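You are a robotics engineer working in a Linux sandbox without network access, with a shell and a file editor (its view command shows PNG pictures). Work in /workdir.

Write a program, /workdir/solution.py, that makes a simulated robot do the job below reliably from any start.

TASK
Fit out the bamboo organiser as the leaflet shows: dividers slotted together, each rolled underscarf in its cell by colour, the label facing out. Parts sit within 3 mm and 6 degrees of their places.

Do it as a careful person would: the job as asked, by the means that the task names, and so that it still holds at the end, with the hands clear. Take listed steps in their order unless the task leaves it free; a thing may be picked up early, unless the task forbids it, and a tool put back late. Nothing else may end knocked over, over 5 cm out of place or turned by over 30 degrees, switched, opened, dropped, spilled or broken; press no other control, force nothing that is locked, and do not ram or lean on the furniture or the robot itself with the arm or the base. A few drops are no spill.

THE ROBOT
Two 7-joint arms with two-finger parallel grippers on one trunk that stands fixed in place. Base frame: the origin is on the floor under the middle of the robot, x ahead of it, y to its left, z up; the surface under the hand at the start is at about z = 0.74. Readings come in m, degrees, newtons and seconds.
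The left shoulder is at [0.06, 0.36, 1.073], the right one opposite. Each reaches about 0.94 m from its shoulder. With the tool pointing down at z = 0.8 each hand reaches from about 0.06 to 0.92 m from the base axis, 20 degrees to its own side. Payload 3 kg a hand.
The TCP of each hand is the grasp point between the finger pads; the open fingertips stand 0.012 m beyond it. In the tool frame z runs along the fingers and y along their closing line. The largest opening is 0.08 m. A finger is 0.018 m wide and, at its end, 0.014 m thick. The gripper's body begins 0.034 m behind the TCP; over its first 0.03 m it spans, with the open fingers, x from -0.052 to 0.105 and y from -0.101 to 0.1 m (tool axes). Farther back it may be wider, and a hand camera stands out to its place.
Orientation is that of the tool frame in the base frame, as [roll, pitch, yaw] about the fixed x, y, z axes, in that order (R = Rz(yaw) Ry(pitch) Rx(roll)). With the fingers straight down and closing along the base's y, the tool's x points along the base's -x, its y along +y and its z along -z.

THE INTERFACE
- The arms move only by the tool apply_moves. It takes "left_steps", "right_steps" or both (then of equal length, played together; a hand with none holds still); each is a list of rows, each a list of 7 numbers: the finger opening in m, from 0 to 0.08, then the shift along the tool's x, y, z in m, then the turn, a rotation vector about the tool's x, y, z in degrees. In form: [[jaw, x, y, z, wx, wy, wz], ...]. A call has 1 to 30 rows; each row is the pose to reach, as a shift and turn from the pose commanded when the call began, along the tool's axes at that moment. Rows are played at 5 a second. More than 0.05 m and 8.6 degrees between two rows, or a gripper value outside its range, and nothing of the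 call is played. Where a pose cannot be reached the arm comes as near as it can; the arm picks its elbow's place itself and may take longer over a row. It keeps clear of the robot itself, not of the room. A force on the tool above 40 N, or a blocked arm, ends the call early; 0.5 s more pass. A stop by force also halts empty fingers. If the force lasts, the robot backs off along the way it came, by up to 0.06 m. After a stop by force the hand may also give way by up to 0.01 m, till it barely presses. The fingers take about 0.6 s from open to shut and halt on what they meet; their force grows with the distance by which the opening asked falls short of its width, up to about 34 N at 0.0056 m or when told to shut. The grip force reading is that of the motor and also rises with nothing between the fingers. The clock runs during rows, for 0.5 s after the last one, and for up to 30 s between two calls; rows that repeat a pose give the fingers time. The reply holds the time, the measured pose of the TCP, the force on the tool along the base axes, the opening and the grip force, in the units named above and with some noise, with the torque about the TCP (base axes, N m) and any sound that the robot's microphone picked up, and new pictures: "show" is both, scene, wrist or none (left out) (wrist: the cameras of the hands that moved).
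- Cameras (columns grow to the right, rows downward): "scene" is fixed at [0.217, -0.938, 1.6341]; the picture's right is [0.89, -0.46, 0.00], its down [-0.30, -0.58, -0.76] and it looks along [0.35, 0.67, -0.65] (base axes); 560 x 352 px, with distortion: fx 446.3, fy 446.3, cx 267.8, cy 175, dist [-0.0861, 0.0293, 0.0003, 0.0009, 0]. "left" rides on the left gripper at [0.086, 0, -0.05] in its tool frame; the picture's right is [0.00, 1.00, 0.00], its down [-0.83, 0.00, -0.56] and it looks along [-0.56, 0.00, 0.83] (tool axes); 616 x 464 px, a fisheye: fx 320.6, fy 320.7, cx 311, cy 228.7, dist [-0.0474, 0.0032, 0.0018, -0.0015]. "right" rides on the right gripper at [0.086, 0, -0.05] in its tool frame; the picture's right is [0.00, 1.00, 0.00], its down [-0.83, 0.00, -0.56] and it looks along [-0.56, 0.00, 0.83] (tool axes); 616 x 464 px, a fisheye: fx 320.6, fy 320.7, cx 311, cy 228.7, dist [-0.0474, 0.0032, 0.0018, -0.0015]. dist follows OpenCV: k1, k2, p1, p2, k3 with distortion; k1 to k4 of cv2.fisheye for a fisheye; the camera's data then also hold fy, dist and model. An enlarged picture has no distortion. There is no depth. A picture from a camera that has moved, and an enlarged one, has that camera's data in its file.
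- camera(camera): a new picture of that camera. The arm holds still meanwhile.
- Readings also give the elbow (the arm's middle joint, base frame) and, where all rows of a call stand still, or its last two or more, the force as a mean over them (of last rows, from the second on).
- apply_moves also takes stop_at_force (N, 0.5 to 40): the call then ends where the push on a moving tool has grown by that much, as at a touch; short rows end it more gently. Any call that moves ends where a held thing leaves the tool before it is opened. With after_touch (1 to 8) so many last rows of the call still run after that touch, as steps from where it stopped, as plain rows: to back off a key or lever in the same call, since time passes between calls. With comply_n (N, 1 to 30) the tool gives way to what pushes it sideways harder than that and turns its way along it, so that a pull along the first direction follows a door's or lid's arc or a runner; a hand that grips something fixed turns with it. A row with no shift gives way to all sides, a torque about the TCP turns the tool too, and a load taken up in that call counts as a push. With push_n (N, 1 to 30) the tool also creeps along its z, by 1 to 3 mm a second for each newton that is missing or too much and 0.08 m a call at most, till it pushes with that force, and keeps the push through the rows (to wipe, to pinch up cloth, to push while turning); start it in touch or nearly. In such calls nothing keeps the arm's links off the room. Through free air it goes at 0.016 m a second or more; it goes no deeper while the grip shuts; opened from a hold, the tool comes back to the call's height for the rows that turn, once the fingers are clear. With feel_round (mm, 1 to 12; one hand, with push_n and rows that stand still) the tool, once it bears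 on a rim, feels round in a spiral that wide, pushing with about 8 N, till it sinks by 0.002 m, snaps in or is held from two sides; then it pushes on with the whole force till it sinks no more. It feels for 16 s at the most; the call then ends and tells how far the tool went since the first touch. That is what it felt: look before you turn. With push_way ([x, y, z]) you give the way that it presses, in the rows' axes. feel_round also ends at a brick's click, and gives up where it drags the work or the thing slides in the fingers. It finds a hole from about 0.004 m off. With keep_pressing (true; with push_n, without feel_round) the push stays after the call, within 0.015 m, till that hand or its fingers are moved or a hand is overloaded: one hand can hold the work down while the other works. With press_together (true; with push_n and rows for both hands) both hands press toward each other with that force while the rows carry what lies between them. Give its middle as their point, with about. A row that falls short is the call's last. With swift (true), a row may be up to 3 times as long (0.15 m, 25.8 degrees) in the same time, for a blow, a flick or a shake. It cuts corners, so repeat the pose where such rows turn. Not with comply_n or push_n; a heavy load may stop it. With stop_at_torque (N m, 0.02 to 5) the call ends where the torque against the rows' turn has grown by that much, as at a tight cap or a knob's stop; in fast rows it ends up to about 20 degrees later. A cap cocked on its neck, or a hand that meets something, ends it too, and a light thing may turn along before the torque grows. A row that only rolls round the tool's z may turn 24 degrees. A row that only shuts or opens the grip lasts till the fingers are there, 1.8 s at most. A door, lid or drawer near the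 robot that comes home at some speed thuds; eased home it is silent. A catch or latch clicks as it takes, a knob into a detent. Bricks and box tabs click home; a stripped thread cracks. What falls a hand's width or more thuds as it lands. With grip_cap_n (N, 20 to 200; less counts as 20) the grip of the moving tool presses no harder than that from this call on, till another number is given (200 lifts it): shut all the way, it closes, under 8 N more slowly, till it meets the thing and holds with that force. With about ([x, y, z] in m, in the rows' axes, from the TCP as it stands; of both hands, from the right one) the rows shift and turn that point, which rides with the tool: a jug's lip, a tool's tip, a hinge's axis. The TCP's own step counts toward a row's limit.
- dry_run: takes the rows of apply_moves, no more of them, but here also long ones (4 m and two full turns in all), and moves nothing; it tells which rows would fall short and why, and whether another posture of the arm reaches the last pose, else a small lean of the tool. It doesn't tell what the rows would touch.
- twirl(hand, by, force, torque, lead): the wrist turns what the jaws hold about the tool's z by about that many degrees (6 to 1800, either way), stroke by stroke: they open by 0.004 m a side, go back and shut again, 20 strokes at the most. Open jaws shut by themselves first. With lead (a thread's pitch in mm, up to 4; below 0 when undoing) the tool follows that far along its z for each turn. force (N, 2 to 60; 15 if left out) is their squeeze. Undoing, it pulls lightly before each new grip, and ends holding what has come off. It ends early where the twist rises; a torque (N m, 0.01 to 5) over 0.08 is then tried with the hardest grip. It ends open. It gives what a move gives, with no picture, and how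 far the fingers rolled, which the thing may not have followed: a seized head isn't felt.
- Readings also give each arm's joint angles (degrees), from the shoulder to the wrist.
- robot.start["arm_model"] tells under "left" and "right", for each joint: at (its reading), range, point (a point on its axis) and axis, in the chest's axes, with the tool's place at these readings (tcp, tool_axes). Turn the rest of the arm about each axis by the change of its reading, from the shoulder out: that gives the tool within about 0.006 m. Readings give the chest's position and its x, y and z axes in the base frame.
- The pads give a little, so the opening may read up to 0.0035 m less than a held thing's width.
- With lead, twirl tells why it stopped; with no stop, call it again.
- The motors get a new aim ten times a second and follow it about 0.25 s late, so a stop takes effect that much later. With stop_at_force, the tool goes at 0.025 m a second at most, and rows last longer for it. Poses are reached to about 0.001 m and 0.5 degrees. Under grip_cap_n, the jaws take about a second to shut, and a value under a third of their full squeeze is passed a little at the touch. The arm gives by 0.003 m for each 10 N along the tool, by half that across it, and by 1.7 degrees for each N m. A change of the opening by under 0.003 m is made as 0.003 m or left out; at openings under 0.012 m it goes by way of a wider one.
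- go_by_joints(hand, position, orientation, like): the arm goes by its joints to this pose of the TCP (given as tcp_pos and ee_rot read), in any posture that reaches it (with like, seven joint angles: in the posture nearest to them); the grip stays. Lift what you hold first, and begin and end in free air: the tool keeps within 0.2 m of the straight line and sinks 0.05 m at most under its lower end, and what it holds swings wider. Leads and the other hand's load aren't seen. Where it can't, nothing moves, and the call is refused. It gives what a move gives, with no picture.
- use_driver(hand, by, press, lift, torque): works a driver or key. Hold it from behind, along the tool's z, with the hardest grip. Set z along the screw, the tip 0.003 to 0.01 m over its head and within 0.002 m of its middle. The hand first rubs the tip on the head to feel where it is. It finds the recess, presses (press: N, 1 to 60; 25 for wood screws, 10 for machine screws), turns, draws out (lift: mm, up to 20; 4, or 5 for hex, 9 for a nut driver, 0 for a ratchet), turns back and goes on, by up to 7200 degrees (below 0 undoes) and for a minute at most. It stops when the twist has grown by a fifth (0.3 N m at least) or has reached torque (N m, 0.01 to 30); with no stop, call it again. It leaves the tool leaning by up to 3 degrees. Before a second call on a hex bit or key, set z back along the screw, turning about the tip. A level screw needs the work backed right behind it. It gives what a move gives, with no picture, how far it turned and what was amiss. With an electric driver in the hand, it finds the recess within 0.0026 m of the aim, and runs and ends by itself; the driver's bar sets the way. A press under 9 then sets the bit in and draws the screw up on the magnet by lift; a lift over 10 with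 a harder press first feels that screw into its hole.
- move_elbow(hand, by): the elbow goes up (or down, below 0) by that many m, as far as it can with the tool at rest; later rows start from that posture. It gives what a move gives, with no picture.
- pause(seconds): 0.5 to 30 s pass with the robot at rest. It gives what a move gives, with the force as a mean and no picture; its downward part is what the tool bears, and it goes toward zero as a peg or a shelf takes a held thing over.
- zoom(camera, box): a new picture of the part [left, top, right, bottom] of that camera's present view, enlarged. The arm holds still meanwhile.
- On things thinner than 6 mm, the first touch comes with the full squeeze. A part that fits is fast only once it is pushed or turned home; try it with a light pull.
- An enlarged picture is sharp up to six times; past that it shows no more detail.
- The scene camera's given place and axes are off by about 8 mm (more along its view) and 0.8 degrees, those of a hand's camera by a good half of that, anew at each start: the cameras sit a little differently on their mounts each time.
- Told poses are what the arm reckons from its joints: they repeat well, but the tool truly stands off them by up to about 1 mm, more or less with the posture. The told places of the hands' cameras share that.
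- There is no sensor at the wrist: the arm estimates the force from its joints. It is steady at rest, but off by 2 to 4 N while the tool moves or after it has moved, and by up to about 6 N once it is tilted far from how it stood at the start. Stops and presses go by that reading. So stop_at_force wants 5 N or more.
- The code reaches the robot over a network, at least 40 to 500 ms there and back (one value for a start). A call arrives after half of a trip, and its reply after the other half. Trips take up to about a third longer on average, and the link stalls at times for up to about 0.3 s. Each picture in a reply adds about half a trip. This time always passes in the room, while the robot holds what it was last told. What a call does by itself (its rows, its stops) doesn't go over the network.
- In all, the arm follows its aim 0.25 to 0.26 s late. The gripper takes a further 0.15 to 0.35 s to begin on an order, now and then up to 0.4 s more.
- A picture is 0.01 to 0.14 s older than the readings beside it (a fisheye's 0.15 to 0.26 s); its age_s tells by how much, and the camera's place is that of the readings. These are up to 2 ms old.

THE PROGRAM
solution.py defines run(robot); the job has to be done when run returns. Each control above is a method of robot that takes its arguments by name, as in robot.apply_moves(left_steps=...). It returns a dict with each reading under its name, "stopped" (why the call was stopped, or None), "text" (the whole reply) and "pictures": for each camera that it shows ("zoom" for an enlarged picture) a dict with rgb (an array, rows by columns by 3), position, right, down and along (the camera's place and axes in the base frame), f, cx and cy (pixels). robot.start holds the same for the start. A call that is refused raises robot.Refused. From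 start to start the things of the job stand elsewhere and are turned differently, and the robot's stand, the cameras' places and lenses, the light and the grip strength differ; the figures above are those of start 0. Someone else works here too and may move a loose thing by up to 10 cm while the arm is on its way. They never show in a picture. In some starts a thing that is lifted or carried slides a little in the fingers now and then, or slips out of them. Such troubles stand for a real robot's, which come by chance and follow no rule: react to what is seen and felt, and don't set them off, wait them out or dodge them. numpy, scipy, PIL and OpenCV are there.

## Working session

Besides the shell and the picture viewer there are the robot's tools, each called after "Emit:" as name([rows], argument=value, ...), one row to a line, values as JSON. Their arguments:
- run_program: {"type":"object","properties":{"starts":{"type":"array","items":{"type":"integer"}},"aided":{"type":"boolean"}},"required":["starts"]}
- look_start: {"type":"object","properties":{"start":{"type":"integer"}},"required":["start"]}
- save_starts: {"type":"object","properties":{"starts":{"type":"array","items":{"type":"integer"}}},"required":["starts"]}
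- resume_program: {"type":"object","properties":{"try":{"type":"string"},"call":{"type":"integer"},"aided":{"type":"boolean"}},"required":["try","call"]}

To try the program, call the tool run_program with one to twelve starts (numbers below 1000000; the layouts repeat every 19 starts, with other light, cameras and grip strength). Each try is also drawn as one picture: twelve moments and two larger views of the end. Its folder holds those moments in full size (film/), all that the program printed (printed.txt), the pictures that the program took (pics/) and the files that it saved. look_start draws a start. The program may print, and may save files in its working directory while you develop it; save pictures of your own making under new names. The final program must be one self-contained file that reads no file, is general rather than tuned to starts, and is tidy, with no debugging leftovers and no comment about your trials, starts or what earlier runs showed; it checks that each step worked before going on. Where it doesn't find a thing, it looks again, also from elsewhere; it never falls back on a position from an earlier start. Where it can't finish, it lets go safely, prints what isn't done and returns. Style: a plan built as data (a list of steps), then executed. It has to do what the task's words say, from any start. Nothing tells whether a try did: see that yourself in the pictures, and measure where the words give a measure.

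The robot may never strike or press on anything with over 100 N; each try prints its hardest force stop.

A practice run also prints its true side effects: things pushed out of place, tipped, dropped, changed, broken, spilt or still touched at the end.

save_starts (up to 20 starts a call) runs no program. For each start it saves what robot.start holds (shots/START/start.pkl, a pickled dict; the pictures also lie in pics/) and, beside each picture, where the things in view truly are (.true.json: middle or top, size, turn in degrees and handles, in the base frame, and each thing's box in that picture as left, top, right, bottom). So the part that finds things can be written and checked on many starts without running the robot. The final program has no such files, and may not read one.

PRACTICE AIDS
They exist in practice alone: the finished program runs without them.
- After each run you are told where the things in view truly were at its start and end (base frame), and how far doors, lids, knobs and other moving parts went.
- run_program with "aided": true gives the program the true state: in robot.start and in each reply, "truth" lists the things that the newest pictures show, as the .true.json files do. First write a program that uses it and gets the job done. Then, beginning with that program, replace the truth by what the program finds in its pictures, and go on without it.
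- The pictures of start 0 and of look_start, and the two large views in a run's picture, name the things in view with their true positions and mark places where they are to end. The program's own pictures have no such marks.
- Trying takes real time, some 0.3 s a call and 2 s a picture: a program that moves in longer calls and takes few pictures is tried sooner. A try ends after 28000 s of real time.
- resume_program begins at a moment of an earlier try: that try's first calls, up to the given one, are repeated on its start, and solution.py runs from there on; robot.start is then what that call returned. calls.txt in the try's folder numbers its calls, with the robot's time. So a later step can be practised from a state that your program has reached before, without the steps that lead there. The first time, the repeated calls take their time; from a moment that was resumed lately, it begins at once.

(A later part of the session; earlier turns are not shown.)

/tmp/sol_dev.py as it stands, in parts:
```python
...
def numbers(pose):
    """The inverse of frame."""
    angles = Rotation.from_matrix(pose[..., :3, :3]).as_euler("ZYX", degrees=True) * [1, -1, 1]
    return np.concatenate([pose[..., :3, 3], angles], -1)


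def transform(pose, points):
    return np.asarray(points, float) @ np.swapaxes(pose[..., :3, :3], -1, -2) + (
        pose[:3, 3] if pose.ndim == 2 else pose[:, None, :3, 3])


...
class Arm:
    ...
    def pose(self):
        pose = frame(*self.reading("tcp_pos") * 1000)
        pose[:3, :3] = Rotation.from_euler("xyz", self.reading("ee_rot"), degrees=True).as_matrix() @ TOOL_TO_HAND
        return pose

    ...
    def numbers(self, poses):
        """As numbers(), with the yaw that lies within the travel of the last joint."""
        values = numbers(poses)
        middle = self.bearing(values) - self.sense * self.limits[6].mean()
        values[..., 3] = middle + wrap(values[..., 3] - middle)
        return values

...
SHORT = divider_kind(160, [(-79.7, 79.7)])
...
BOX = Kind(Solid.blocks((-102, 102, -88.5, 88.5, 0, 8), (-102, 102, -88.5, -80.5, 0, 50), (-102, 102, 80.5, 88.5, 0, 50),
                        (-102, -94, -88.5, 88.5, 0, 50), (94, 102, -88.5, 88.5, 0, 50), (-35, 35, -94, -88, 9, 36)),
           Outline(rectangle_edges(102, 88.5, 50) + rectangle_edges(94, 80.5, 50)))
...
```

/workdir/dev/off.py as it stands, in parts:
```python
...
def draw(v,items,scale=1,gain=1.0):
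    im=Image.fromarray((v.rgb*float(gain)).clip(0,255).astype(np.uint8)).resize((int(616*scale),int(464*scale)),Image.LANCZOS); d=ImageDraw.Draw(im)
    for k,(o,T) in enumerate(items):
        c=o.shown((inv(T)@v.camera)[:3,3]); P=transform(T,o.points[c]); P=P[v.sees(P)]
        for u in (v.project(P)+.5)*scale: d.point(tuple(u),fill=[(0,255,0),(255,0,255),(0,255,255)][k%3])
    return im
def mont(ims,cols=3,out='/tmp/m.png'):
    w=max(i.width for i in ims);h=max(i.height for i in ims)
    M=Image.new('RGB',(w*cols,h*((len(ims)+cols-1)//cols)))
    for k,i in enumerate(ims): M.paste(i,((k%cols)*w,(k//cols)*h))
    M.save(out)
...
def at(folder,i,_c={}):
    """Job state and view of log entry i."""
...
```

```bash
cd /workdir; cat src/f_table.py src/g_move.py
```

```text
# ---------------------------------------------------------------- what is where

class Table:
    """What is known of the things on the table, and how it is read from pictures."""

    def __init__(self, arms):
        self.arms = arms
        self.fixtures = [Solid.blocks((150, 1400, -1200, 900, 600, TABLE - 3))]
        self.box, self.rack = Thing("box", BOX), Thing("rack", RACK)
        self.plates = [Thing(name, kind, home=self.rack) for name, (kind, _) in RACK_SLOTS.items()]
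        self.rolls = [Thing(f"{colour} roll", ROLL) for colour in COLOURS]
        self.colours = dict(zip(self.rolls, np.array(list(COLOURS.values()))))
        self.parts = {part.name: part for part in self.plates + self.rolls}

    def things(self, *without):
        """The things that are known to stand on the table."""
        left_out = [*without, *(arm.held.part for arm in self.arms if arm.held)]
        return [thing for thing in (self.box, self.rack, *self.parts.values()) if thing.sure and thing not in left_out]

    def solids(self, *without):
        return [thing.solid for thing in self.things(*without)] + [
            arm.held.part.kind.solid.at(arm.pose @ arm.held.pose)
            for arm in self.arms if arm.held and arm.held.part not in without]

    def settle(self, thing, pose):
        """Note a thing's pose; what stands in it goes along."""
        for part in self.parts.values():
            if part.home is thing:
                part.pose = pose @ inv(thing.pose) @ part.pose
        thing.pose, thing.sure = pose, True

    def find_box(self, views):
        """The box's pose up to a half turn, from its rim."""
        for score, x, y, yaw in Level(views, TABLE + 50, (330, 950, -250, 450)).find(BOX.outline, np.arange(0, 180, 2.0)):
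            if score > 0.27:
                return frame(x, y, TABLE, yaw)
        raise Setback("the box is not to be seen")

    def calibrate(self, arm, views, trust):
        """Find how the hand's camera sits on its mount, and the box with it, from views of the rim."""
        box = self.box.pose
        rows, sides = [np.diag(1 / np.r_[trust, trust, 0.01, 8, 8, 8])], [np.zeros(6)]
        for view in views:
            pose, result = locate([view], BOX.outline, box, (10, 10, 10, 1.5, 0, 0))
            if result.support > 0.6:
                weight = 1 / (0.5 + norm(result.error[:3])) ** 2
                rows.append(weight * np.c_[np.eye(3), -view.told[:3, :3]])
                sides.append(weight * (pose - box)[:3, 3])
        shifts = np.linalg.lstsq(np.vstack(rows), np.concatenate(sides), rcond=None)[0]
        box, arm.mount = frame(*shifts[:3]) @ box, arm.mount + np.r_[shifts[3:], 0, 0, 0]
        for spread, search in ((1.0, True), (3.0, False), (3.0, False)):
            mount = arm.mount
            result = fit(views, BOX.outline,
                         lambda shift, view: inv(view.told @ frame(*mount + shift[:6])) @ box @ frame(*shift[6:]),
                         spread * np.array([2, 2, 2, 0.4, 0.4, 0.4, 1.5, 1.5, 0, 0.7]), search=search)
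            box, arm.mount = box @ frame(*result.shift[6:]), mount + result.shift[:6]
        if result.support < 0.65:
            raise Setback(f"the {arm.side} camera's views of the box do not agree")
        self.settle(self.box, box)

    def find_holder(self, views):
        """Turn the box's frame so that the wall with the brass posts of the label holder lies toward -y."""
        xs = np.arange(-44, 45)
        patch = np.array([[(x, -93, z) for z in range(16, 33, 2)] for x in xs], float)
        evidence = {}
        for yaw in (0, 180):
            side = self.box.pose @ frame(yaw=yaw)
            points = transform(side, patch)
            facing = [(-unit(transform(inv(side), view.camera[:3, 3]) - patch[44, 4])[1], view) for view in views
                      if view.sees(points.reshape(-1, 3), self.solids(self.box)).all()]
            square, view = max(facing, key=lambda pair: pair[0], default=(0, None))
            if square > 0.28:
                warmth = view.sample(view.project(points)).mean(1) @ [1, 0, -1]
                evidence[yaw] = warmth[abs(abs(xs) - 30) < 4].mean() - warmth[abs(abs(xs) - 30) > 8].mean() - 0.17
        if not evidence or len(evidence) == 2 and evidence[0] * evidence[180] > 0:
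            raise Setback("the label holder is not to be seen")
        if evidence.get(180, 0) > evidence.get(0, 0):
            self.box.pose = self.box.pose @ frame(yaw=180)

    def find_fixtures(self, views):
        """The standing leaflet, and the walls at the table's far and left edges."""
        level = Level(views, TABLE, (350, 1250, -500, 800))
        feet = (frame(x, y, TABLE, yaw) for _, x, y, yaw in level.find(line(420), np.arange(-16.0, 17), 20, 40) if 700 < x < 1100)
        fits = (locate(views, SHEET.outline, foot, (4, 25, 0, 1, 0, 0)) for foot in feet)
        sheet = next((pose for pose, result in fits if result.support > 0.33), None)
        if sheet is None:
            raise Setback("the leaflet is not to be seen")
        far = [x for _, x, _, _ in level.find(line(140), [0], 300) if x > sheet[0, 3] + 170]
        left = [y for _, _, y, _ in level.find(line(500), np.arange(86.0, 95), 20, 60) if y > 400]
        if not (far and left):
            raise Setback("the table's edges are not to be seen")
        self.fixtures[1:] = [SHEET.solid.at(sheet), Solid.blocks((far[0] - 10, 1500, -1200, 900, 600, 2000)),
                             Solid.blocks((0, 1500, left[0] - 6, 1200, 600, 2000))]
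        for arm in self.arms:
            arm.elbow_limit = left[0] - 135

    def find_rack(self, views):
        """The rack by the plates that still stand in it."""
        plates = [plate for plate in self.plates if plate.home is self.rack]
        tops, whole = ([edge for plate in chosen for edge in moved_edges(plate.kind.outline.edges, RACK_SLOTS[plate.name][1])]
                       for chosen in ([plate for plate in plates if plate.kind is not LABEL] or plates, plates))
        tops, whole = Outline(tops, 3.0), Outline(whole + RACK.outline.edges, 3.0)
        level = Level(views, TABLE + tops.points[:, 2].max(), (300, 1000, 0, 680))
        trials = [locate(views, whole, frame(x, y, TABLE, yaw), (3, 3, 0, 1, 0, 0))
                  for _, x, y, yaw in level.find(tops, np.arange(-180, 180, 2.0), 4, 15)]
        pose, result = max(trials, key=lambda trial: trial[1].support, default=(None, None))
        if not result or result.support < 0.45:
            raise Setback("the rack is not to be seen")
        self.rack.pose, self.rack.sure = pose, True
        for plate in plates:
            plate.pose, plate.sure = pose @ RACK_SLOTS[plate.name][1], True

    def roll_colour(self, views, pose, solids=()):
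        colours = [colour_at(view, transform(pose, ROLL_END), solids) for view in views]
        colours = [colour for colour in colours if colour is not None]
        return np.median(colours, 0) if colours else None

    def upright_rolls(self, views, area, count, floor=TABLE):
        """The poses and colours of things that look like a standing roll and are not known yet."""
        found, taken = [], self.fixtures[1:] + self.solids()
        for _, x, y, _ in Level(views, floor + 64, area).find(ROLL_RIM, [0], count + 20, 18):
            pose = frame(x, y, floor + 34)
            if len(found) < count and ROLL.solid.gaps(pose[None], taken)[0] > -10:
                pose, result = locate(views, ROLL.outline, pose, (2, 2, 0, 0, 0, 0), taken)
                colour = self.roll_colour(views, pose)
                if result.support > 0.42 and colour is not None:
                    found.append((pose, colour))
                    taken.append(ROLL.solid.at(pose))
        return found

    def find_rolls(self, views):
        """All nine rolls, named by their colours, and with them each camera's tint."""
        for roll in self.rolls:
            roll.sure = False
        found = self.upright_rolls([view for view in views if view.arm.side == "right"], (270, 1000, -470, 250), 9)
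        if len(found) < 9:
            raise Setback(f"only {len(found)} of the rolls are to be seen")
        poses, colours = map(np.array, zip(*found))
        palette = np.array(list(COLOURS.values()))
        distances = colour_distance(palette[:, None], colours - colours.mean(0))
        for roll, match in zip(self.rolls, linear_sum_assignment(distances ** 2)[1]):
            roll.pose, roll.sure = poses[match], True
        if max(distances[linear_sum_assignment(distances ** 2)]) > 0.25:
            raise Setback("the rolls' colours are not those of the leaflet")
        for arm in self.arms:
            own = [view for view in views if view.arm is arm]
            seen = [(self.roll_colour(own, roll.pose, self.solids(roll)), roll) for roll in self.rolls]
            arm.tint = arm.tint + np.median([colour - self.colours[roll] for colour, roll in seen if colour is not None], 0)

    def review_rolls(self, view):
        """Notice the rolls that no longer stand on the table where they did."""
        for roll in self.things():
            if (roll.kind is ROLL and not roll.home and roll.pose[2, 2] > 0.99
                    and unit(view.camera[:3, 3] - roll.pose[:3, 3])[2] > 0.55):
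                colour = self.roll_colour([view], roll.pose, self.solids(roll))
                if colour is not None and colour_distance(colour, self.colours[roll]) > 0.15:
                    self.confirm(roll, [view], (2, 2, 0, 0, 0, 0), 0.4)

    def confirm(self, thing, views, spread, least=0.5, about=None):
        """Fit a thing near where it is believed to be. True if it is there."""
        pose, result = locate(views, thing.kind.outline, thing.pose, spread, self.solids(thing), about=about)
        thing.sure = result.support > least
        if thing.sure:
            self.settle(thing, pose)
        return thing.sure


# ---------------------------------------------------------------- finding the way

CARRY_HEIGHT = 832.0
BACK_OFF = 50.0
SLIDE = 13.0


def raised(pose, by):
    return frame(z=by) @ pose


class Planner:
    """Chooses stances, viewpoints and routes that keep clear of everything on the table."""

    def __init__(self, table):
        self.table = table

    def gaps(self, arm, poses):
        """The least gap of the hand and its load at each pose."""
        obstacles = self.table.fixtures + self.table.solids(arm.held and arm.held.part)
        obstacles += [hand_solid(other.width).at(other.pose) for other in self.table.arms if other is not arm]
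        gaps = hand_solid(arm.held.width if arm.held else max(arm.jaw, arm.width)).gaps(poses, obstacles)
        return np.minimum(gaps, arm.held.part.kind.solid.gaps(poses @ arm.held.pose, obstacles)) if arm.held else gaps

    def route(self, arm, goal):
        """The stops of a clear way to the goal, or None."""
        ways = sorted(product((0, 900, 960, 1030), (0, 60, 130, 220)), key=lambda way: max(way[0], 860) + way[1])
        for margin, (height, pull) in product((15, 6), ways):
            stops = [frame(-pull, 0, max(0, height - pose[2, 3])) @ pose for pose in (arm.pose, goal)] + [goal]
            path = np.array([arm.pose, *arm.path(stops, 15, 6)])
            gaps = self.gaps(arm, path)
            steps = np.r_[0, np.cumsum(norm(np.diff(path[:, :3, 3], axis=0), axis=1))] / 8
            needed = np.minimum(margin, np.minimum(gaps[0] + steps, gaps[-1] + steps[-1] - steps)) - 1.5
            if (gaps >= needed).all() and arm.posture(path[1:])[1].min() > 3:
                return [stop for before, stop in zip([arm.pose] + stops, stops) if not np.allclose(before, stop)]
        return None

    def travel(self, arm, goal):
        stops = self.route(arm, goal)
        if stops is None:
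            raise Setback(f"there is no clear way for the {arm.side} hand")
        if stops:
            arm.sweep(*stops)

    def look_at(self, arm, target, bearing, lean, distance):
        """A view of the target from as near to the given direction and distance as the arm can come."""
        changes = np.array(list(product(range(-90, 91, 15), range(-24, 17, 8), (0, 30, 70))), float)
        changes = changes[np.argsort(abs(changes) @ [1 / 15, 1 / 8, 1 / 40])]
        bearings, leans, distances = (changes + [bearing, lean, distance]).T
        poses = frame(yaw=bearings, pitch=leans - 22)
        poses[:, :3, 3] = target + frame(yaw=bearings, pitch=leans)[:, :3, 2] * distances[:, None]
        poses = poses @ frame(*-CAMERA_IN_HAND)
        for pose in poses[(self.gaps(arm, poses) > 15) & (arm.posture(poses)[1] > 10) & (leans > -3)][:12]:
            stops = self.route(arm, pose)
            if stops:
                arm.sweep(*stops)
                return [arm.look()]
        return []

    def stance(self, arm, part, grip, poses, jaw):
        """The cost of the easiest hand pose that holds the part by the grip at one of the poses, and that pose."""
        poses = (poses[:, None] @ part.kind.turns).reshape(-1, 4, 4)
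        hands = poses @ grip.pose
        level = hands[:, 2, 2] > 0.5
        if not level.any():
            return np.inf, None
        poses, hands = poses[level], hands[level]
        lift = CARRY_HEIGHT - part.kind.underside(poses[0])
        stages = np.concatenate([hands, hands @ frame(z=BACK_OFF / 2), hands @ frame(z=BACK_OFF), raised(hands, lift)])
        gaps = hand_solid(jaw).gaps(stages, self.table.fixtures + self.table.solids(part)).reshape(4, -1).min(0)
        across = -hands[:, 1, 3] * np.sign(arm.rest[1, 3])
        room, fits = np.full(len(hands), -1.0), (gaps > 2) & (across < 260) & (hands[:, 1, 3] > -500)
        if fits.any():
            room[fits] = arm.posture(stages[np.tile(fits, 4)])[1].reshape(4, -1).min(0)
        twist = abs(arm.numbers(hands)[:, 3] - arm.bearing(hands[:, :3, 3]))
        costs = 25 / np.maximum(gaps - 1, 1) + 40 / np.maximum(room, 1) + twist / 200 + np.maximum(across - 130, 0) / 20
        costs[room <= 5] = np.inf
        return costs.min() + grip.cost, hands[costs.argmin()]

    def way(self, part, start, goals):
        """The arm and grip that serve best both at the start and at one of the goals, or None."""
        ways = []
        for arm, grip in product(self.table.arms, part.kind.grips):
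            cost, _ = self.stance(arm, part, grip, start[None], grip.width + 16)
            if cost < np.inf:
                ways.append((cost + self.stance(arm, part, grip, goals, grip.width + 10)[0], arm, grip))
        cost, arm, grip = min(ways, key=lambda way: way[0], default=(np.inf, None, None))
        return (arm, grip) if cost < np.inf else None

    def free_spots(self, part, turned):
        """Poses for the part on the free table between the arms, the handiest first."""
        poses = frames(range(400, 641, 40), range(-200, 281, 40), TABLE - part.kind.underside(turned), 0, 0, 0) @ turned
        gaps = part.kind.solid.gaps(poses, self.table.fixtures[1:] + self.table.solids(part), 70)
        order = np.argsort(norm(poses[:, :2, 3] - [480, 0], axis=1) / 6 - gaps)
        return poses[order[gaps[order] > 25]]
```

```bash
cd /workdir; cat src/h_job.py; cat dev/wrap.py dev/off.py dev/showlog.py dev/ed.py build.sh
```

```text
# ---------------------------------------------------------------- the job

class Job:
    def __init__(self, robot):
        link = Link(robot)
        self.left, self.right = self.arms = Arm(link, "left"), Arm(link, "right")
        self.table = Table(self.arms)
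        self.planner = Planner(self.table)
        self.views = [View(robot.start["pictures"][arm.side], arm) for arm in self.arms]

    def views_by(self, arm):
        return [view for view in self.views if view.arm is arm]

    def use(self, arm):
        """Send the other arm out of the way."""
        for other in self.arms:
            if other is not arm and norm(other.pose - other.rest) > 10:
                self.planner.travel(other, other.rest)
        return arm

    def look_over_table(self, attempt):
        places = {self.right: [(400, -260), (680, -260), (660, -40), (400, -40)], self.left: [(540, 110), (560, 330)]}
        for arm, spots in places.items():
            self.use(arm)
            for x, y in spots:
                arm.sweep(frame(x - 30 * attempt, y - 20 * attempt, 1025 + 20 * attempt))
                self.views.append(arm.look())
        self.table.settle(self.table.box, self.table.find_box(self.views_by(self.left)))
        self.table.find_fixtures(self.views)

    def calibrate(self, side, attempt):
        arm, box = self.use(getattr(self, side)), self.table.box
        middle, yaw = transform(box.pose, [0, 0, 50]), numbers(box.pose)[3] + 25 * attempt
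        wishes = {"left": [(yaw + 90, 36, 220), (yaw - 90, 36, 220), (yaw, 6, 200), (yaw + 180, 14, 190)],
                  "right": [(-30, 20, 200), (30, 36, 230), (120, 10, 200)]}[side]
        self.table.fixtures.append(Solid.blocks((150, 1400, -1200, 900, TABLE, CARRY_HEIGHT)))
        try:
            for wish in sorted(wishes, key=lambda wish: arm.numbers(frame(*middle, wish[0]))[3]):
                self.views += self.planner.look_at(arm, middle, *wish)
        finally:
            self.table.fixtures.pop()
        self.table.calibrate(arm, self.views_by(arm), 20 if arm is self.left else 1)

    def take_stock(self, attempt):
        self.table.find_fixtures(self.views)
        self.table.find_rolls(self.views)
        self.table.find_rack(self.views_by(self.left))
        self.table.find_holder(self.views)

    def take(self, part, arm, grip):
        self.use(arm)
        arm.jaw = grip.width + 16
        for _ in range(3):
            cost, hand = self.planner.stance(arm, part, grip, part.pose[None], arm.jaw)
            if cost == np.inf:
                raise Setback(f"there is no room to take the {part.name}")
            self.planner.travel(arm, hand @ frame(z=BACK_OFF))
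            view, before = arm.look(), part.pose
            self.table.review_rolls(view)
            if not (part.sure and self.table.confirm(part, [view], (2.5, 2.5, 0.3, 1, 0, 0), 0.4)):
                raise Setback(f"the {part.name} is not where it was")
            if norm((part.pose - before)[:3, 3]) < 3:
                break
        hand = part.pose @ inv(before) @ hand if part.kind is not ROLL else frame(*(part.pose - before)[:3, 3]) @ hand
        if arm.move(hand @ frame(z=BACK_OFF * 0.7), hand, stride=5, guard=8):
            raise Setback(f"the fingers met something on their way to the {part.name}")
        arm.stay(0)
        if abs(arm.width - grip.width) > min(3.5, grip.width / 2):
            part.sure = False
            raise Setback(f"the fingers did not close on the {part.name}")
        in_hand = inv(arm.pose) @ hand @ inv(grip.pose)
        in_hand[1, 3] = 0
        arm.held, part.home = Hold(part, in_hand, grip.width), None
        arm.move(raised(arm.pose, CARRY_HEIGHT - part.kind.underside(part.pose)), stride=12)

    def sight(self, arm):
        """Take a picture and see in it whether the box and the rolls still stand where they did."""
        view = arm.look()
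        self.table.review_rolls(view)
        if not self.table.confirm(self.table.box, [view], (1.5, 1.5, 0.3, 0.6, 0, 0)):
            raise Setback("the box is not where it was")
        return view

    def stance_for_load(self, arm, goals):
        held = arm.held
        cost, hand = self.planner.stance(arm, held.part, Grip(inv(held.pose), held.width, 0), goals, held.width + 10)
        if cost == np.inf:
            raise Setback(f"there is no room to put the {held.part.name} down")
        return hand

    def set_down(self, arm, goals):
        hand, held = self.stance_for_load(arm, goals), arm.held
        self.planner.travel(arm, raised(hand, CARRY_HEIGHT - held.part.kind.underside(hand @ held.pose)))
        self.table.review_rolls(arm.look())
        arm.move(raised(hand, 15), stride=10, guard=8) or arm.move(raised(hand, -4), stride=3, guard=6)
        self.let_go(arm)

    def put(self, arm, place):
        """Carry the held part over the box and lower it into its place."""
        held, box = arm.held, self.table.box
        place = inv(box.pose) @ self.stance_for_load(arm, (box.pose @ place)[None]) @ held.pose
        seat = held.part.kind.underside(place)

        def aim(height, along=0.0, across=0.0):
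            return box.pose @ raised(place, height - seat) @ frame(along, across) @ inv(held.pose)

        lower = self.lower_label if held.part.kind is LABEL else self.lower_part
        self.planner.travel(arm, aim(CARRY_HEIGHT - TABLE))
        for nudge in ((0, 0), (1, 1), (-1, -1), (2, -1), (-2, 1), (0, 0)):
            self.sight(arm)
            if lower(arm, aim, seat, *nudge):
                self.let_go(arm)
                held.part.home = box
                return
            arm.move(raised(arm.pose, aim(CARRY_HEIGHT - TABLE)[2, 3] - arm.pose[2, 3]), stride=8)
        raise Setback(f"the {held.part.name} does not go in")

    def lower_part(self, arm, aim, seat, along, across):
        """True if the part went down to its seat; it may hang lower in the fingers than it did."""
        arm.move(aim(CARRY_HEIGHT - TABLE - 4, along, across))
        arm.move(aim(seat - 3, along, across), stride=3, guard=8)
        return arm.pose[2, 3] - aim(seat)[2, 3] < SLIDE

    def lower_label(self, arm, aim, seat, along, _):
        """Rest the label on the wall, which levels it and tells its height, then slide it down into the holder."""
        held = arm.held
        arm.move(aim(RIM + 22, 0, 5.5), stride=8)
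        if not arm.move(aim(RIM - 5, 0, 5.5), stride=2, guard=9):
            return False
        held.pose = inv(arm.pose) @ raised(arm.pose @ held.pose, aim(RIM)[2, 3] - arm.pose[2, 3])
        held.pose = self.label_in_hand(arm, self.sight(arm))
        arm.move(aim(RIM + 4, 0, 5.5), aim(RIM + 4, along, -2), stride=4)
        if arm.move(aim(RIM - 4, along, -2), aim(RIM - 8, along, 0.4), aim(seat, along, 0.4), stride=2, guard=7):
            return False
        return norm((self.label_in_hand(arm, arm.look()) - held.pose)[:3, 3]) < 1.5

    def label_in_hand(self, arm, view):
        pose, _ = locate([view], LABEL.outline, view.hand @ arm.held.pose, (2.5, 0.5, 0.2, 0.3, 0, 0.4), about=view.hand)
        return frame(x=(inv(view.hand) @ pose - arm.held.pose)[0, 3], y=(inv(view.hand) @ pose - arm.held.pose)[1, 3]) @ arm.held.pose

    def let_go(self, arm):
        held, arm.held = arm.held, None
        held.part.pose = arm.pose @ held.pose
        arm.stay(max(held.width + 9, 12.2))
        arm.move(arm.pose @ frame(z=BACK_OFF), stride=10)

    def check(self, part, place, views):
        """Whether the part is seen to sit in its place."""
        table = self.table
        table.confirm(table.box, views, (1.5, 1.5, 0.3, 0.6, 0, 0))
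        goal = part.pose = table.box.pose @ place
        table.confirm(part, views, part.kind.play, 0.35, goal)
        error = numbers(inv(goal) @ part.pose)
        return part.sure and norm(error[:3]) < 2.5 and abs(error[3:]).max() < 4

    def search(self, part):
        arm = min(self.arms, key=lambda arm: norm(arm.pose[:3, 3] - part.pose[:3, 3]))
        target = np.r_[part.pose[:2, 3], TABLE + 20]
        self.table.fixtures.append(Solid.blocks((150, 1400, -1200, 900, TABLE, CARRY_HEIGHT + 20)))
        try:
            for turn, lean in ((0, 8), (80, 28), (-80, 28), (0, 34)):
                self.planner.look_at(self.use(arm), target, arm.bearing(target) + turn, lean, 240)
        finally:
            self.table.fixtures.pop()
        raise Setback(f"the {part.name} is lost")

    def relay(self, part, goal):
        """Bring the part to a spot from which a hand can take it to the goal."""
        for spot in self.planner.free_spots(part, frame())[:12] if part.kind is ROLL else []:
            way = self.planner.way(part, part.pose, spot[None])
            if way and self.planner.way(part, spot, goal[None]):
                self.take(part, *way)
                return self.set_down(way[0], spot[None])
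        raise Setback(f"neither hand can bring the {part.name} to its place")

    def fit_in(self, name, place, attempt):
        part, box = self.table.parts[name], self.table.box
        if not part.sure:
            self.search(part)
        put_at = raised(place, 14) if part.kind is LABEL else place
        while not (way := self.planner.way(part, part.pose, (box.pose @ put_at)[None])):
            self.relay(part, box.pose @ put_at)
        self.take(part, *way)
        self.put(way[0], put_at)
        if not self.check(part, place, [way[0].look()]):
            raise Setback(f"the {name} does not sit in its place")

    def make_safe(self):
        for arm in self.arms:
            if arm.held:
                self.let_go(arm)

    def clear_hands(self, attempt):
        self.use(None)


@dataclass
class Step:
    name: str
    action: callable
    arguments: tuple = ()


LEAFLET = [("second long divider", frame(0, 27.5, 28)), ("first long divider", frame(0, -27.5, 28)),
           ("second short divider", frame(32, 0, 28, 90)), ("first short divider", frame(-32, 0, 28, 90)),
           *((f"{colour} roll", frame(x, y, 42))
             for y, row in ((55, ("green", "blue", "black")), (0, ("pink", "red", "purple")), (-55, ("white", "tan", "brown")))
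             for x, colour in zip((-64, 0, 64), row)),
           ("label", frame(0, -90.3, 35))]

PLAN = [Step("look over the table", Job.look_over_table),
        *(Step(f"calibrate the {side} camera", Job.calibrate, (side,)) for side in ("left", "right")),
        Step("take stock of the parts", Job.take_stock),
        *(Step(f"fit the {name}", Job.fit_in, (name, place)) for name, place in LEAFLET),
        Step("clear the hands", Job.clear_hands)]


def run(robot):
    job = Job(robot)
    for step in PLAN:
        for attempt in range(2):
            try:
                step.action(job, *step.arguments, attempt)
                break
            except Setback as setback:
                print(f"{step.name}: {setback}")
                job.make_safe()


# ======== development wrapper
import pickle, time, traceback, base64, builtins
JOB=[None]; RESUME=None
def snap(job):
    if job is None or not hasattr(job,'table'): return None
    T=job.table
    return dict(arms={a.side:(a.mount,a.tint,a.elbow_limit,a.jaw,a.held and (a.held.part.name,a.held.pose.copy(),a.held.width)) for a in job.arms},
        things={t.name:(t.pose,t.sure,t.home and t.home.name) for t in [T.box,T.rack,*T.parts.values()]},
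        fix=[(f.centres,f.halves,f.directions) for f in T.fixtures], step=STEP[0])
def restore(job,s):
    T=job.table; by={t.name:t for t in [T.box,T.rack,*T.parts.values()]}
    for n,(p,su,h) in s['things'].items(): by[n].pose,by[n].sure,by[n].home=p,su,by.get(h)
    T.fixtures=[Solid(*f) for f in s['fix']]
    for a in job.arms:
        a.mount,a.tint,a.elbow_limit,a.jaw,h=s['arms'][a.side]
        a.held=h and Hold(by[h[0]],h[1],h[2])
STEP=[None]
class Log:
    def __init__(s, robot):
        s.robot=robot; s.start=robot.start; s.Refused=robot.Refused; s.log=[('start',{},robot.start,None)]
    def __getattr__(s, name):
        def f(**kw):
            st=snap(JOB[0])
            try: r=getattr(s.robot,name)(**kw)
            except s.Refused as e: s.log.append((name,kw,{'refused':str(e)},st)); raise
            s.log.append((name,kw,r,st)); return r
        return f
_init=Job.__init__
def _new_init(self,robot):
    if RESUME and not robot.start.get('pictures',{}).get('left') or RESUME and not robot.start['pictures'].get('right') or RESUME and 'arm_model' not in robot.start:
        robot.start={**RESUME['start'],**robot.start,'pictures':RESUME['start']['pictures']}
    _init(self,robot); JOB[0]=self
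    if RESUME: restore(self,RESUME['state']); self.views=[]
Job.__init__=_new_init
def _traced(step):
    act=step.action
    def f(*a,**k):
        STEP[0]=step.name; return act(*a,**k)
    step.action=f
for _s in PLAN: _traced(_s)
_run=run
def run(robot):
    robot=Log(robot); global print
    print=lambda *a,**k: builtins.print('#%d'%(len(robot.log)-1),*a,**k)
    if RESUME: del PLAN[:[s.name for s in PLAN].index(RESUME['state']['step'])]
    t0=time.time()
    try: _run(robot)
    finally:
        print('cpu',round(time.process_time()),'real',round(time.time()-t0))
        pickle.dump(robot.log,open('log.pkl','wb'))
import sys,pickle,numpy as np,glob,time,types,os
sys.path.insert(0,'/workdir')
src=''.join(open(f).read() for f in sorted(glob.glob('/workdir/src/[a-z]_*.py')))
open('/tmp/sol_dev.py','w').write(src)
sys.path.insert(0,'/tmp')
from sol_dev import *
from PIL import Image,ImageDraw
np.set_printoptions(precision=2,suppress=True,linewidth=200)
class Rb:
    class Refused(Exception): pass
def load(folder):
    L=pickle.load(open(folder+'/log.pkl','rb'))
    rb=Rb(); rb.start=L[0][2]; link=Link(rb); A={s:Arm(link,s) for s in('left','right')}
    V={'left':[],'right':[]}; truth={}
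    for i,e in enumerate(L):
        r=e[2]
        if 'left_tcp_pos' in r: link.readings=r
        for t in r.get('truth',[]): truth[(t['name'],tuple(t['centre']))]=t
        for s in A:
            if s in r.get('pictures',{}):
                v=View(r['pictures'][s],A[s]); v.rgb=r['pictures'][s]['rgb']; v.pic=r['pictures'][s]; v.i=i; v.truth=r.get('truth'); V[s].append(v)
    return link,A,V,list(truth.values())
def tpose(t):
    T=frame(*np.array(t['centre'])*1000,t['yaw'])
    return T@frame(0,3.0,-25) if 'bamboo' in t['name'] else T
def draw(v,items,scale=1,gain=1.0):
    im=Image.fromarray((v.rgb*float(gain)).clip(0,255).astype(np.uint8)).resize((int(616*scale),int(464*scale)),Image.LANCZOS); d=ImageDraw.Draw(im)
    for k,(o,T) in enumerate(items):
        c=o.shown((inv(T)@v.camera)[:3,3]); P=transform(T,o.points[c]); P=P[v.sees(P)]
        for u in (v.project(P)+.5)*scale: d.point(tuple(u),fill=[(0,255,0),(255,0,255),(0,255,255)][k%3])
    return im
def mont(ims,cols=3,out='/tmp/m.png'):
    w=max(i.width for i in ims);h=max(i.height for i in ims)
    M=Image.new('RGB',(w*cols,h*((len(ims)+cols-1)//cols)))
    for k,i in enumerate(ims): M.paste(i,((k%cols)*w,(k//cols)*h))
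    M.save(out)
def surveys():
    d={}
    for f in sorted(glob.glob('/workdir/runs/0[01][0-9]_start*')):
        n=int(f.split('start')[1])
        if 38<=n<=56 and int(f.split('/')[-1][:3])<=12: d[n]=f
    return d
def calibrated(only=None):
    cal=pickle.load(open('/workdir/dev/cal.pkl','rb'))
    for n,f in sorted(surveys().items()):
        if only and n not in only: continue
        link,A,V,truth=load(f)
        for s in A: A[s].mount=cal[n][s][0]
        yield n,A,V,truth,cal[n]['left'][1]
def at(folder,i,_c={}):
    """Job state and view of log entry i."""
    if folder not in _c: _c.clear(); _c[folder]=pickle.load(open(folder+'/log.pkl','rb'))
    L=_c[folder]; rb=Rb(); rb.start=L[0][2]
    st=L[i][3]
    job=Job.__new__(Job); link=Link(rb); job.left,job.right=job.arms=Arm(link,'left'),Arm(link,'right'); T=job.table=Table(job.arms); job.planner=Planner(T); job.views=[]
    by={t.name:t for t in [T.box,T.rack,*T.parts.values()]}
    for n,(p,su,h) in st['things'].items(): by[n].pose,by[n].sure,by[n].home=p,su,by.get(h)
    T.fixtures=[Solid(*f) for f in st['fix']]
    for a in job.arms:
        a.mount,a.tint,a.elbow_limit,a.jaw,h=st['arms'][a.side]; a.held=h and Hold(by[h[0]],h[1],h[2])
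    r=L[i][2]; link.readings=r; v=None
    for a in job.arms:
        if a.side in r.get('pictures',{}):
            v=View(r['pictures'][a.side],a); v.rgb=r['pictures'][a.side]['rgb']; v.truth=r.get('truth'); v.i=i
    return job,v
def pics(folder):
    L=pickle.load(open(folder+'/log.pkl','rb'))
    return [i for i,e in enumerate(L) if i and e[2].get('pictures')]
import pickle,sys,numpy as np
np.set_printoptions(precision=4,suppress=True,linewidth=220)
L=pickle.load(open(sys.argv[1]+'/log.pkl','rb')); a=int(sys.argv[2]); b=int(sys.argv[3]) if len(sys.argv)>3 else len(L)
for i in list(range(len(L)))[a:b]:
    n,kw,r=L[i][:3]
    for s in ('left','right'):
        if s+'_steps' in kw or kw.get('hand')==s:
            rows=kw.get(s+'_steps') or [[0]*7]
            e=r[s+'_ee_rot']
            print(i,s[0],len(rows),'t',r['clock'],(np.array(r[s+'_tcp_pos'])*1000).round(1),e,'J',np.round(r[s+'_joint angles']).astype(int),'elb',np.round(r[s+'_elbow'],2),'F',r[s+'_force'],'w',round(r[s+'_width']*1000,1),'G' if 'stop_at_force' in kw else '','PIC' if r.get('pictures') else '',(r['stopped'] or '')[:70],[ (k[:30],r[k]) for k in r if 'reach' in k or 'sound' in k or 'heard' in k] or '')
def sub(p,a,b):
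    p='/workdir/src/'+p; s=open(p).read(); assert s.count(a)==1,(p,a,s.count(a)); open(p,'w').write(s.replace(a,b))
def between(p,a,b,new):
    p='/workdir/src/'+p; s=open(p).read(); i=s.index(a); j=s.index(b,i+1) if b else len(s); open(p,'w').write(s[:i]+new+s[j:])
#!/bin/bash
cd /workdir
if [ "$1" = final ]; then cat src/[a-z]_*.py > solution.py; else cat src/[a-z]_*.py dev/wrap.py $2 > solution.py; fi
python -c "import solution" && wc -l solution.py
```

```bash
cd /workdir; python dev/showlog.py runs/014_start7 56 90 | cut -c1-260; cat runs/014_start7/printed.txt | head -30; cat dev/judge.py dev/hold.py
```

```text
56 l 12 t 128.4 [484.6 389.1 830.5] [-179.9, -0.3, 172.0] J [  7   9 -10 151   5  20 -16] elb [0.19 0.36 1.37] F [1.2, -1.1, 0.2] w 20.4    
57 l 1 t 129.2 [484.6 389.  830.3] [-180.0, -0.4, 171.7] J [  7   9 -10 151   5  20 -16] elb [0.19 0.36 1.37] F [1.4, -0.8, -0.3] w 20.4  PIC  
58 l 11 t 132.1 [485.  389.6 779.9] [-179.7, 0.0, 172.1] J [  4  19  -6 149  11  12 -20] elb [0.24 0.36 1.35] F [0.3, -1.1, 2.2] w 20.4 G   
59 l 1 t 133.3 [485.1 389.6 779.9] [-179.7, 0.0, 172.2] J [  4  19  -6 149  11  12 -20] elb [0.24 0.36 1.35] F [0.5, -1.1, 2.1] w 3.4    
60 l 8 t 135.6 [484.  389.3 867.1] [-179.7, 0.0, 172.1] J [  7   3 -11 152   2  26 -13] elb [0.16 0.36 1.38] F [1.2, -0.8, -0.2] w 3.4    
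61 l 10 t 138.2 [614.3 183.2 867.1] [-179.9, 0.4, 171.0] J [ 22  23  -4 121   3  36   7] elb [0.25 0.29 1.33] F [0.1, -0.3, 0.7] w 3.4    
62 l 1 t 139.0 [614.1 182.9 867.1] [-179.9, 0.4, 171.0] J [ 22  23  -4 121   3  36   7] elb [0.25 0.29 1.33] F [-0.3, -0.3, 0.8] w 3.4  PIC  
63 l 1 t 140.1 [612.7 183.2 863.1] [-179.7, -0.3, 170.6] J [ 21  23  -4 121   3  37   6] elb [0.25 0.29 1.33] F [0.1, -1.4, 0.2] w 3.4    
64 l 28 t 144.2 [613.1 183.  818.3] [-179.6, 0.2, 170.6] J [ 21  28  -3 120   4  31   6] elb [0.27 0.28 1.31] F [0.0, -0.6, -0.1] w 3.5 G  stopped in row 17 (left hand): the force on the tool changed by as muc 
65 l 7 t 146.3 [613.7 183.4 867.4] [-179.6, 0.2, 170.6] J [ 21  23  -4 121   3  36   6] elb [0.25 0.29 1.33] F [-0.1, 0.0, 0.7] w 3.4    
66 l 1 t 147.1 [613.8 183.5 867.3] [-179.6, 0.2, 170.6] J [ 21  23  -4 121   3  36   6] elb [0.25 0.29 1.33] F [-0.1, 0.0, 0.9] w 3.4  PIC  
67 l 1 t 148.0 [615.1 183.5 862.5] [-179.9, -0.3, 171.1] J [ 21  24  -4 120   3  37   7] elb [0.25 0.29 1.33] F [0.0, -0.6, 2.3] w 3.4    
68 l 28 t 152.8 [613.8 183.7 809.3] [-179.7, 0.3, 171.1] J [ 21  30  -3 120   3  30   6] elb [0.27 0.28 1.31] F [0.5, -1.3, 0.8] w 3.6 G  stopped in row 21 (left hand): the force on the tool changed by as muc 
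69 l 8 t 155.0 [614.2 183.8 866.7] [-179.7, -0.1, 170.7] J [ 21  23  -3 121   3  37   6] elb [0.25 0.29 1.33] F [-0.5, -0.1, -0.2] w 3.6    
70 l 1 t 155.9 [614.2 183.8 866.4] [-179.7, -0.1, 170.7] J [ 21  23  -3 121   3  37   6] elb [0.25 0.29 1.33] F [-0.5, -0.1, -0.2] w 3.6  PIC  
71 l 1 t 156.8 [613.  182.1 863.4] [-179.7, -0.1, 170.7] J [ 21  23  -3 121   3  36   7] elb [0.25 0.29 1.33] F [0.3, 0.2, 1.4] w 3.6    
72 l 28 t 161.7 [614.  182.6 809.4] [-179.4, 0.4, 171.1] J [ 20  30  -2 120   3  30   6] elb [0.28 0.28 1.31] F [0.9, -0.2, 1.5] w 3.6 G  stopped in row 21 (left hand): the force on the tool changed by as muc 
73 l 8 t 163.9 [612.9 182.3 867. ] [-179.7, 0.0, 171.1] J [ 21  23  -3 121   2  36   7] elb [0.25 0.29 1.33] F [0.7, -1.1, -1.1] w 3.6    
74 l 1 t 164.7 [612.9 182.2 866.8] [-179.7, 0.1, 171.1] J [ 21  23  -3 121   2  36   7] elb [0.25 0.29 1.33] F [0.6, -1.1, -1.0] w 3.6  PIC  
75 l 1 t 165.6 [614.5 181.  863.4] [-179.7, 0.1, 171.1] J [ 21  23  -3 120   2  36   7] elb [0.25 0.29 1.33] F [0.4, -0.6, 1.1] w 3.6    
76 l 28 t 169.4 [614.8 181.2 827. ] [-179.7, 0.1, 171.1] J [ 20  28  -2 120   3  32   7] elb [0.27 0.29 1.31] F [1.1, -0.4, 0.3] w 3.6 G  stopped in row 16 (left hand): the force on the tool changed by as muc 
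77 l 6 t 171.2 [614.2 181.9 867.5] [-179.7, 0.1, 171.1] J [ 20  23  -3 121   2  37   7] elb [0.25 0.29 1.33] F [0.7, -0.5, -0.1] w 3.6    
78 l 1 t 172.0 [614.2 181.9 867.2] [-179.7, 0.0, 171.1] J [ 20  23  -3 121   2  37   7] elb [0.25 0.29 1.33] F [0.6, -0.5, 0.0] w 3.6  PIC  
79 l 1 t 172.9 [611.5 184.1 863.5] [-179.7, 0.1, 171.1] J [ 20  23  -3 121   2  36   7] elb [0.25 0.3  1.33] F [1.5, 0.2, 0.8] w 3.6    
80 l 28 t 177.8 [610.7 183.7 807.2] [-179.6, 0.0, 171.0] J [ 20  30  -2 121   3  30   7] elb [0.28 0.29 1.31] F [2.1, -0.6, 0.0] w 3.6 G  stopped in row 21 (left hand): the force on the tool changed by as muc 
81 l 8 t 180.1 [610.2 184.7 867.4] [-179.7, -0.2, 171.0] J [ 20  22  -2 121   2  37   7] elb [0.24 0.3  1.34] F [0.0, -0.3, -4.2] w 3.6    
82 l 1 t 180.9 [610.4 184.6 867.5] [-179.7, -0.2, 171.0] J [ 20  22  -2 121   2  37   7] elb [0.24 0.3  1.34] F [-0.1, -0.4, -4.0] w 3.6  PIC  
83 l 1 t 182.2 [610.4 184.6 867.7] [-179.7, -0.2, 171.0] J [ 20  22  -2 121   2  37   7] elb [0.24 0.3  1.34] F [0.3, -1.5, 0.8] w 13.6    
84 l 5 t 183.8 [610.2 184.9 917.7] [-179.7, -0.2, 171.0] J [ 20  17  -2 121   2  43   8] elb [0.22 0.3  1.35] F [0.1, -0.7, 0.3] w 13.6    
85 l 1 t 185.3 [610.3 184.8 917.7] [-179.7, -0.2, 170.5] J [ 20  17  -2 121   2  43   7] elb [0.22 0.3  1.35] F [0.7, -0.2, 0.3] w 19.6    
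86 l 1 t 186.2 [610.3 184.8 917.7] [-179.7, -0.2, 170.5] J [ 20  17  -2 121   2  43   7] elb [0.22 0.3  1.35] F [0.9, -0.3, 0.3] w 19.6  PIC  
87 l 1 t 187.1 [611.9 188.2 917.7] [179.9, 0.1, 171.5] J [ 20  17  -3 121   1  42   8] elb [0.22 0.31 1.35] F [0.4, -0.3, 0.0] w 19.6    
88 l 1 t 187.9 [611.9 188.1 917.7] [179.9, 0.1, 171.5] J [ 20  17  -3 121   1  42   8] elb [0.22 0.3  1.35] F [0.2, -0.3, 0.0] w 19.6  PIC  
89 l 11 t 190.8 [613.7 189.1 867.3] [179.6, -0.4, 172.0] J [ 20  22  -3 121   1  37   8] elb [0.25 0.3  1.33] F [1.6, -0.6, 1.8] w 19.6 G   
#82 fit the second short divider: the box is not where it was
#90 fit the second short divider: the fingers did not close on the second short divider
#120 fit the first short divider: the first short divider does not go in
#124 fit the first short divider: the first short divider is not where it was
#177 fit the black roll: the black roll does not sit in its place
#181 fit the black roll: the fingers met something on their way to the black roll
#285 cpu 19 real 422
# errors of the parts against their places, from the newest truth in an aided log
from off import *
def errors(things):
    box=tpose([t for t in things if 'bamboo' in t['name']][0]); out=[]
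    for name,place in LEAFLET:
        w='rolled' if 'roll' in name else 'long' if 'long' in name else 'short divider' if 'short' in name else 'label'
        c=[t for t in things if w in t['name']]; G=box@place
        if not c: out.append((name,None)); continue
        t=min(c,key=lambda t:norm(np.array(t['centre'])*1000-G[:3,3]))
        out.append((name,transform(inv(box),np.array(t['centre'])*1000)-place[:3,3],t.get('tilt',0)))
    return out
if __name__=='__main__':
  for f in sys.argv[1:]:
    L=pickle.load(open(f+'/log.pkl','rb'))
    T=[e[2]['truth'] for e in L if e[2].get('truth') and e[2].get('pictures')]
    T=max(T[-3:][::-1],key=len)
    print(f,' '.join('%s %s'%(e[0].split()[-2 if 'roll' in e[0] else 0][:3],'-' if e[1] is None else '%.1f,%.1f'%tuple(e[1][:2])+('!' if norm(e[1])>2.4 else '')) for e in errors(T)))
# believed pose of held part against truth at each picture
from off import *
def word(n): return 'rolled' if 'roll' in n else 'long' if 'long' in n else 'short divider' if 'short' in n else 'label'
for f in sys.argv[1:]:
    L=pickle.load(open(f+'/log.pkl','rb')); print(f)
    rb=Rb(); rb.start=L[0][2]; link=Link(rb); A={s:Arm(link,s) for s in('left','right')}
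    last=None
    for i,(n,kw,r,st) in enumerate(L):
        if 'left_tcp_pos' in r: link.readings=r
        if not r.get('pictures') or not st or i+1>=len(L): continue
        nx=L[i+1][3]
        for s in A:
            h=st['arms'][s][4]
            if h and s in r['pictures']:
                c=[t for t in r['truth'] if word(h[0]) in t['name']]
                if not c: continue
                P=A[s].pose@h[1]; t=min(c,key=lambda t:norm(np.array(t['centre'])*1000-P[:3,3]))
                d=transform(inv(A[s].pose),np.array(t['centre'])*1000)
                h2=nx['arms'][s][4]
                e=d-h[1][:3,3]; e2=d-h2[1][:3,3] if h2 else e
                if abs(e).max()>1.6 or abs(e2).max()>1.6 or t['tilt']>1: print(' ',i,h[0],'true-believed',e.round(1),'after fit',e2.round(1),'tilt',t['tilt'],'believed tilt',round(angle_between(P[:3,2],UP),1))
```

```bash
cd /workdir/dev; python hold.py ../runs/014_start7; cat > t31.py <<'E'
from off import *
f='/workdir/runs/014_start7'
ims=[]
for i in (57,62,66,70,78,82):
    job,v=at(f,i); T=job.table; a=v.arm
    it=[(BOX.outline,T.box.pose)]
    if a.held: it.append((a.held.part.kind.outline,a.pose@a.held.pose))
    else: it.append((SHORT.outline,T.parts['second short divider'].pose))
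    ims.append(draw(v,it))
    for t in v.truth:
        if 'divider' in t['name'] or 'bamboo' in t['name']: print(i,t['name'],transform(inv(T.box.pose),np.array(t['centre'])*1000),t['yaw'],t.get('tilt'))
    print(numbers(T.box.pose), a.held and numbers(inv(T.box.pose)@a.pose@a.held.pose))
mont(ims,3)
E
python t31.py
```

```text
../runs/014_start7
  66 second short divider true-believed [ 0.8 -0.  -0.4] after fit [ 0.8 -0.  -0.4] tilt 3 believed tilt 0.2
  70 second short divider true-believed [3.5 0.1 0.5] after fit [3.5 0.1 0.5] tilt 11 believed tilt 0.1
  74 second short divider true-believed [ 2.8 -0.5  0.1] after fit [ 2.8 -0.5  0.1] tilt 11 believed tilt 0.1
  78 second short divider true-believed [ 1.5 -0.4  0.7] after fit [ 1.5 -0.4  0.7] tilt 6 believed tilt 0.0
  82 second short divider true-believed [ 1.3 -0.1  0.4] after fit [ 1.3 -0.1  0.4] tilt 6 believed tilt 0.2
  275 label true-believed [-1.7 -0.2  1.8] after fit [-1.7 -0.2  1.8] tilt 5 believed tilt 0.4
  278 label true-believed [-1.8 -0.4  1.7] after fit [-0.1 -0.3  1.7] tilt 5 believed tilt 0.1
  281 label true-believed [-0.2  0.2  3.1] after fit [-0.2  0.2  3.1] tilt 8 believed tilt 0.2
57 bamboo organiser [-0.76 -2.49 24.52] 81.0 0
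57 long divider [ -0.61 -27.81  27.52] -100.0 0
57 short divider [252.83 161.27  24.52] -8.0 0
57 long divider [-0.75 27.92 27.52] -99.0 0
57 short divider [214.52 159.98  24.52] -8.0 0
57 divider rack [252.83 161.27   7.52] -98.0 0
[609.67 151.16 740.48  80.57  -0.     0.  ] None
62 bamboo organiser [-0.76 -2.49 24.52] 81.0 0
62 long divider [ -0.61 -27.81  27.52] -100.0 0
62 short divider [252.83 161.27  24.52] -8.0 0
62 long divider [-0.75 27.92 27.52] -99.0 0
62 short divider [ 31.46  -1.19 111.52] -9.0 0
62 divider rack [252.83 161.27   7.52] -98.0 0
[609.67 151.16 740.48  80.57  -0.     0.  ] [ 32.02  -0.68 111.74 -89.84   0.4    0.2 ]
66 bamboo organiser [-0.66 -3.71 24.94] 81.0 0
66 long divider [ -0.68 -28.04  27.94] -100.0 0
66 short divider [252.79 161.    24.94] -8.0 0
66 long divider [-0.81 27.69 27.94] -99.0 0
66 short divider [ 32.38  -1.26 111.94] -9.0 3
[609.45 151.26 740.06  80.58  -0.     0.  ] [ 32.41  -0.47 112.36 -90.25   0.2   -0.1 ]
70 bamboo organiser [-0.72 -3.61 24.78] 81.0 0
70 long divider [  0.26 -27.77  27.78] -100.0 0
70 short divider [252.66 161.23  24.78] -8.0 0
70 long divider [ 0.11 27.96 27.78] -99.0 0
70 short divider [ 32.82  -4.11 111.78] -9.0 11
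70 divider rack [252.66 161.23   7.78] -98.0 0
[609.56 151.3  740.22  80.55  -0.     0.  ] [ 32.75  -0.62 111.29 -90.12  -0.1   -0.  ]
78 bamboo organiser [-0.4  -3.28 24.74] 81.0 0
78 long divider [ -0.5  -27.62  27.74] -99.0 0
78 short divider [253.81 159.53  24.74] -8.0 0
78 long divider [ 0.72 27.29 27.74] -99.0 0
78 short divider [ 31.    -3.26 112.74] -9.0 6
78 divider rack [253.81 159.53   7.74] -98.0 0
[608.82 150.92 740.26  80.78  -0.     0.  ] [ 31.37  -1.75 112.05 -89.95  -0.     0.  ]
82 bamboo organiser [ 2.25 -2.8  80.88] 81.0 5
82 long divider [  1.34 -28.28  83.88] -99.0 5
82 short divider [253.41 159.66  24.88] -8.0 0
82 long divider [ 1.38 27.45 83.88] -99.0 5
82 short divider [ 33.01   1.19 112.88] -9.0 6
[608.87 151.23 740.12  80.75  -0.     0.  ] [ 33.11   2.5  112.49 -90.02  -0.2   -0.  ]
```

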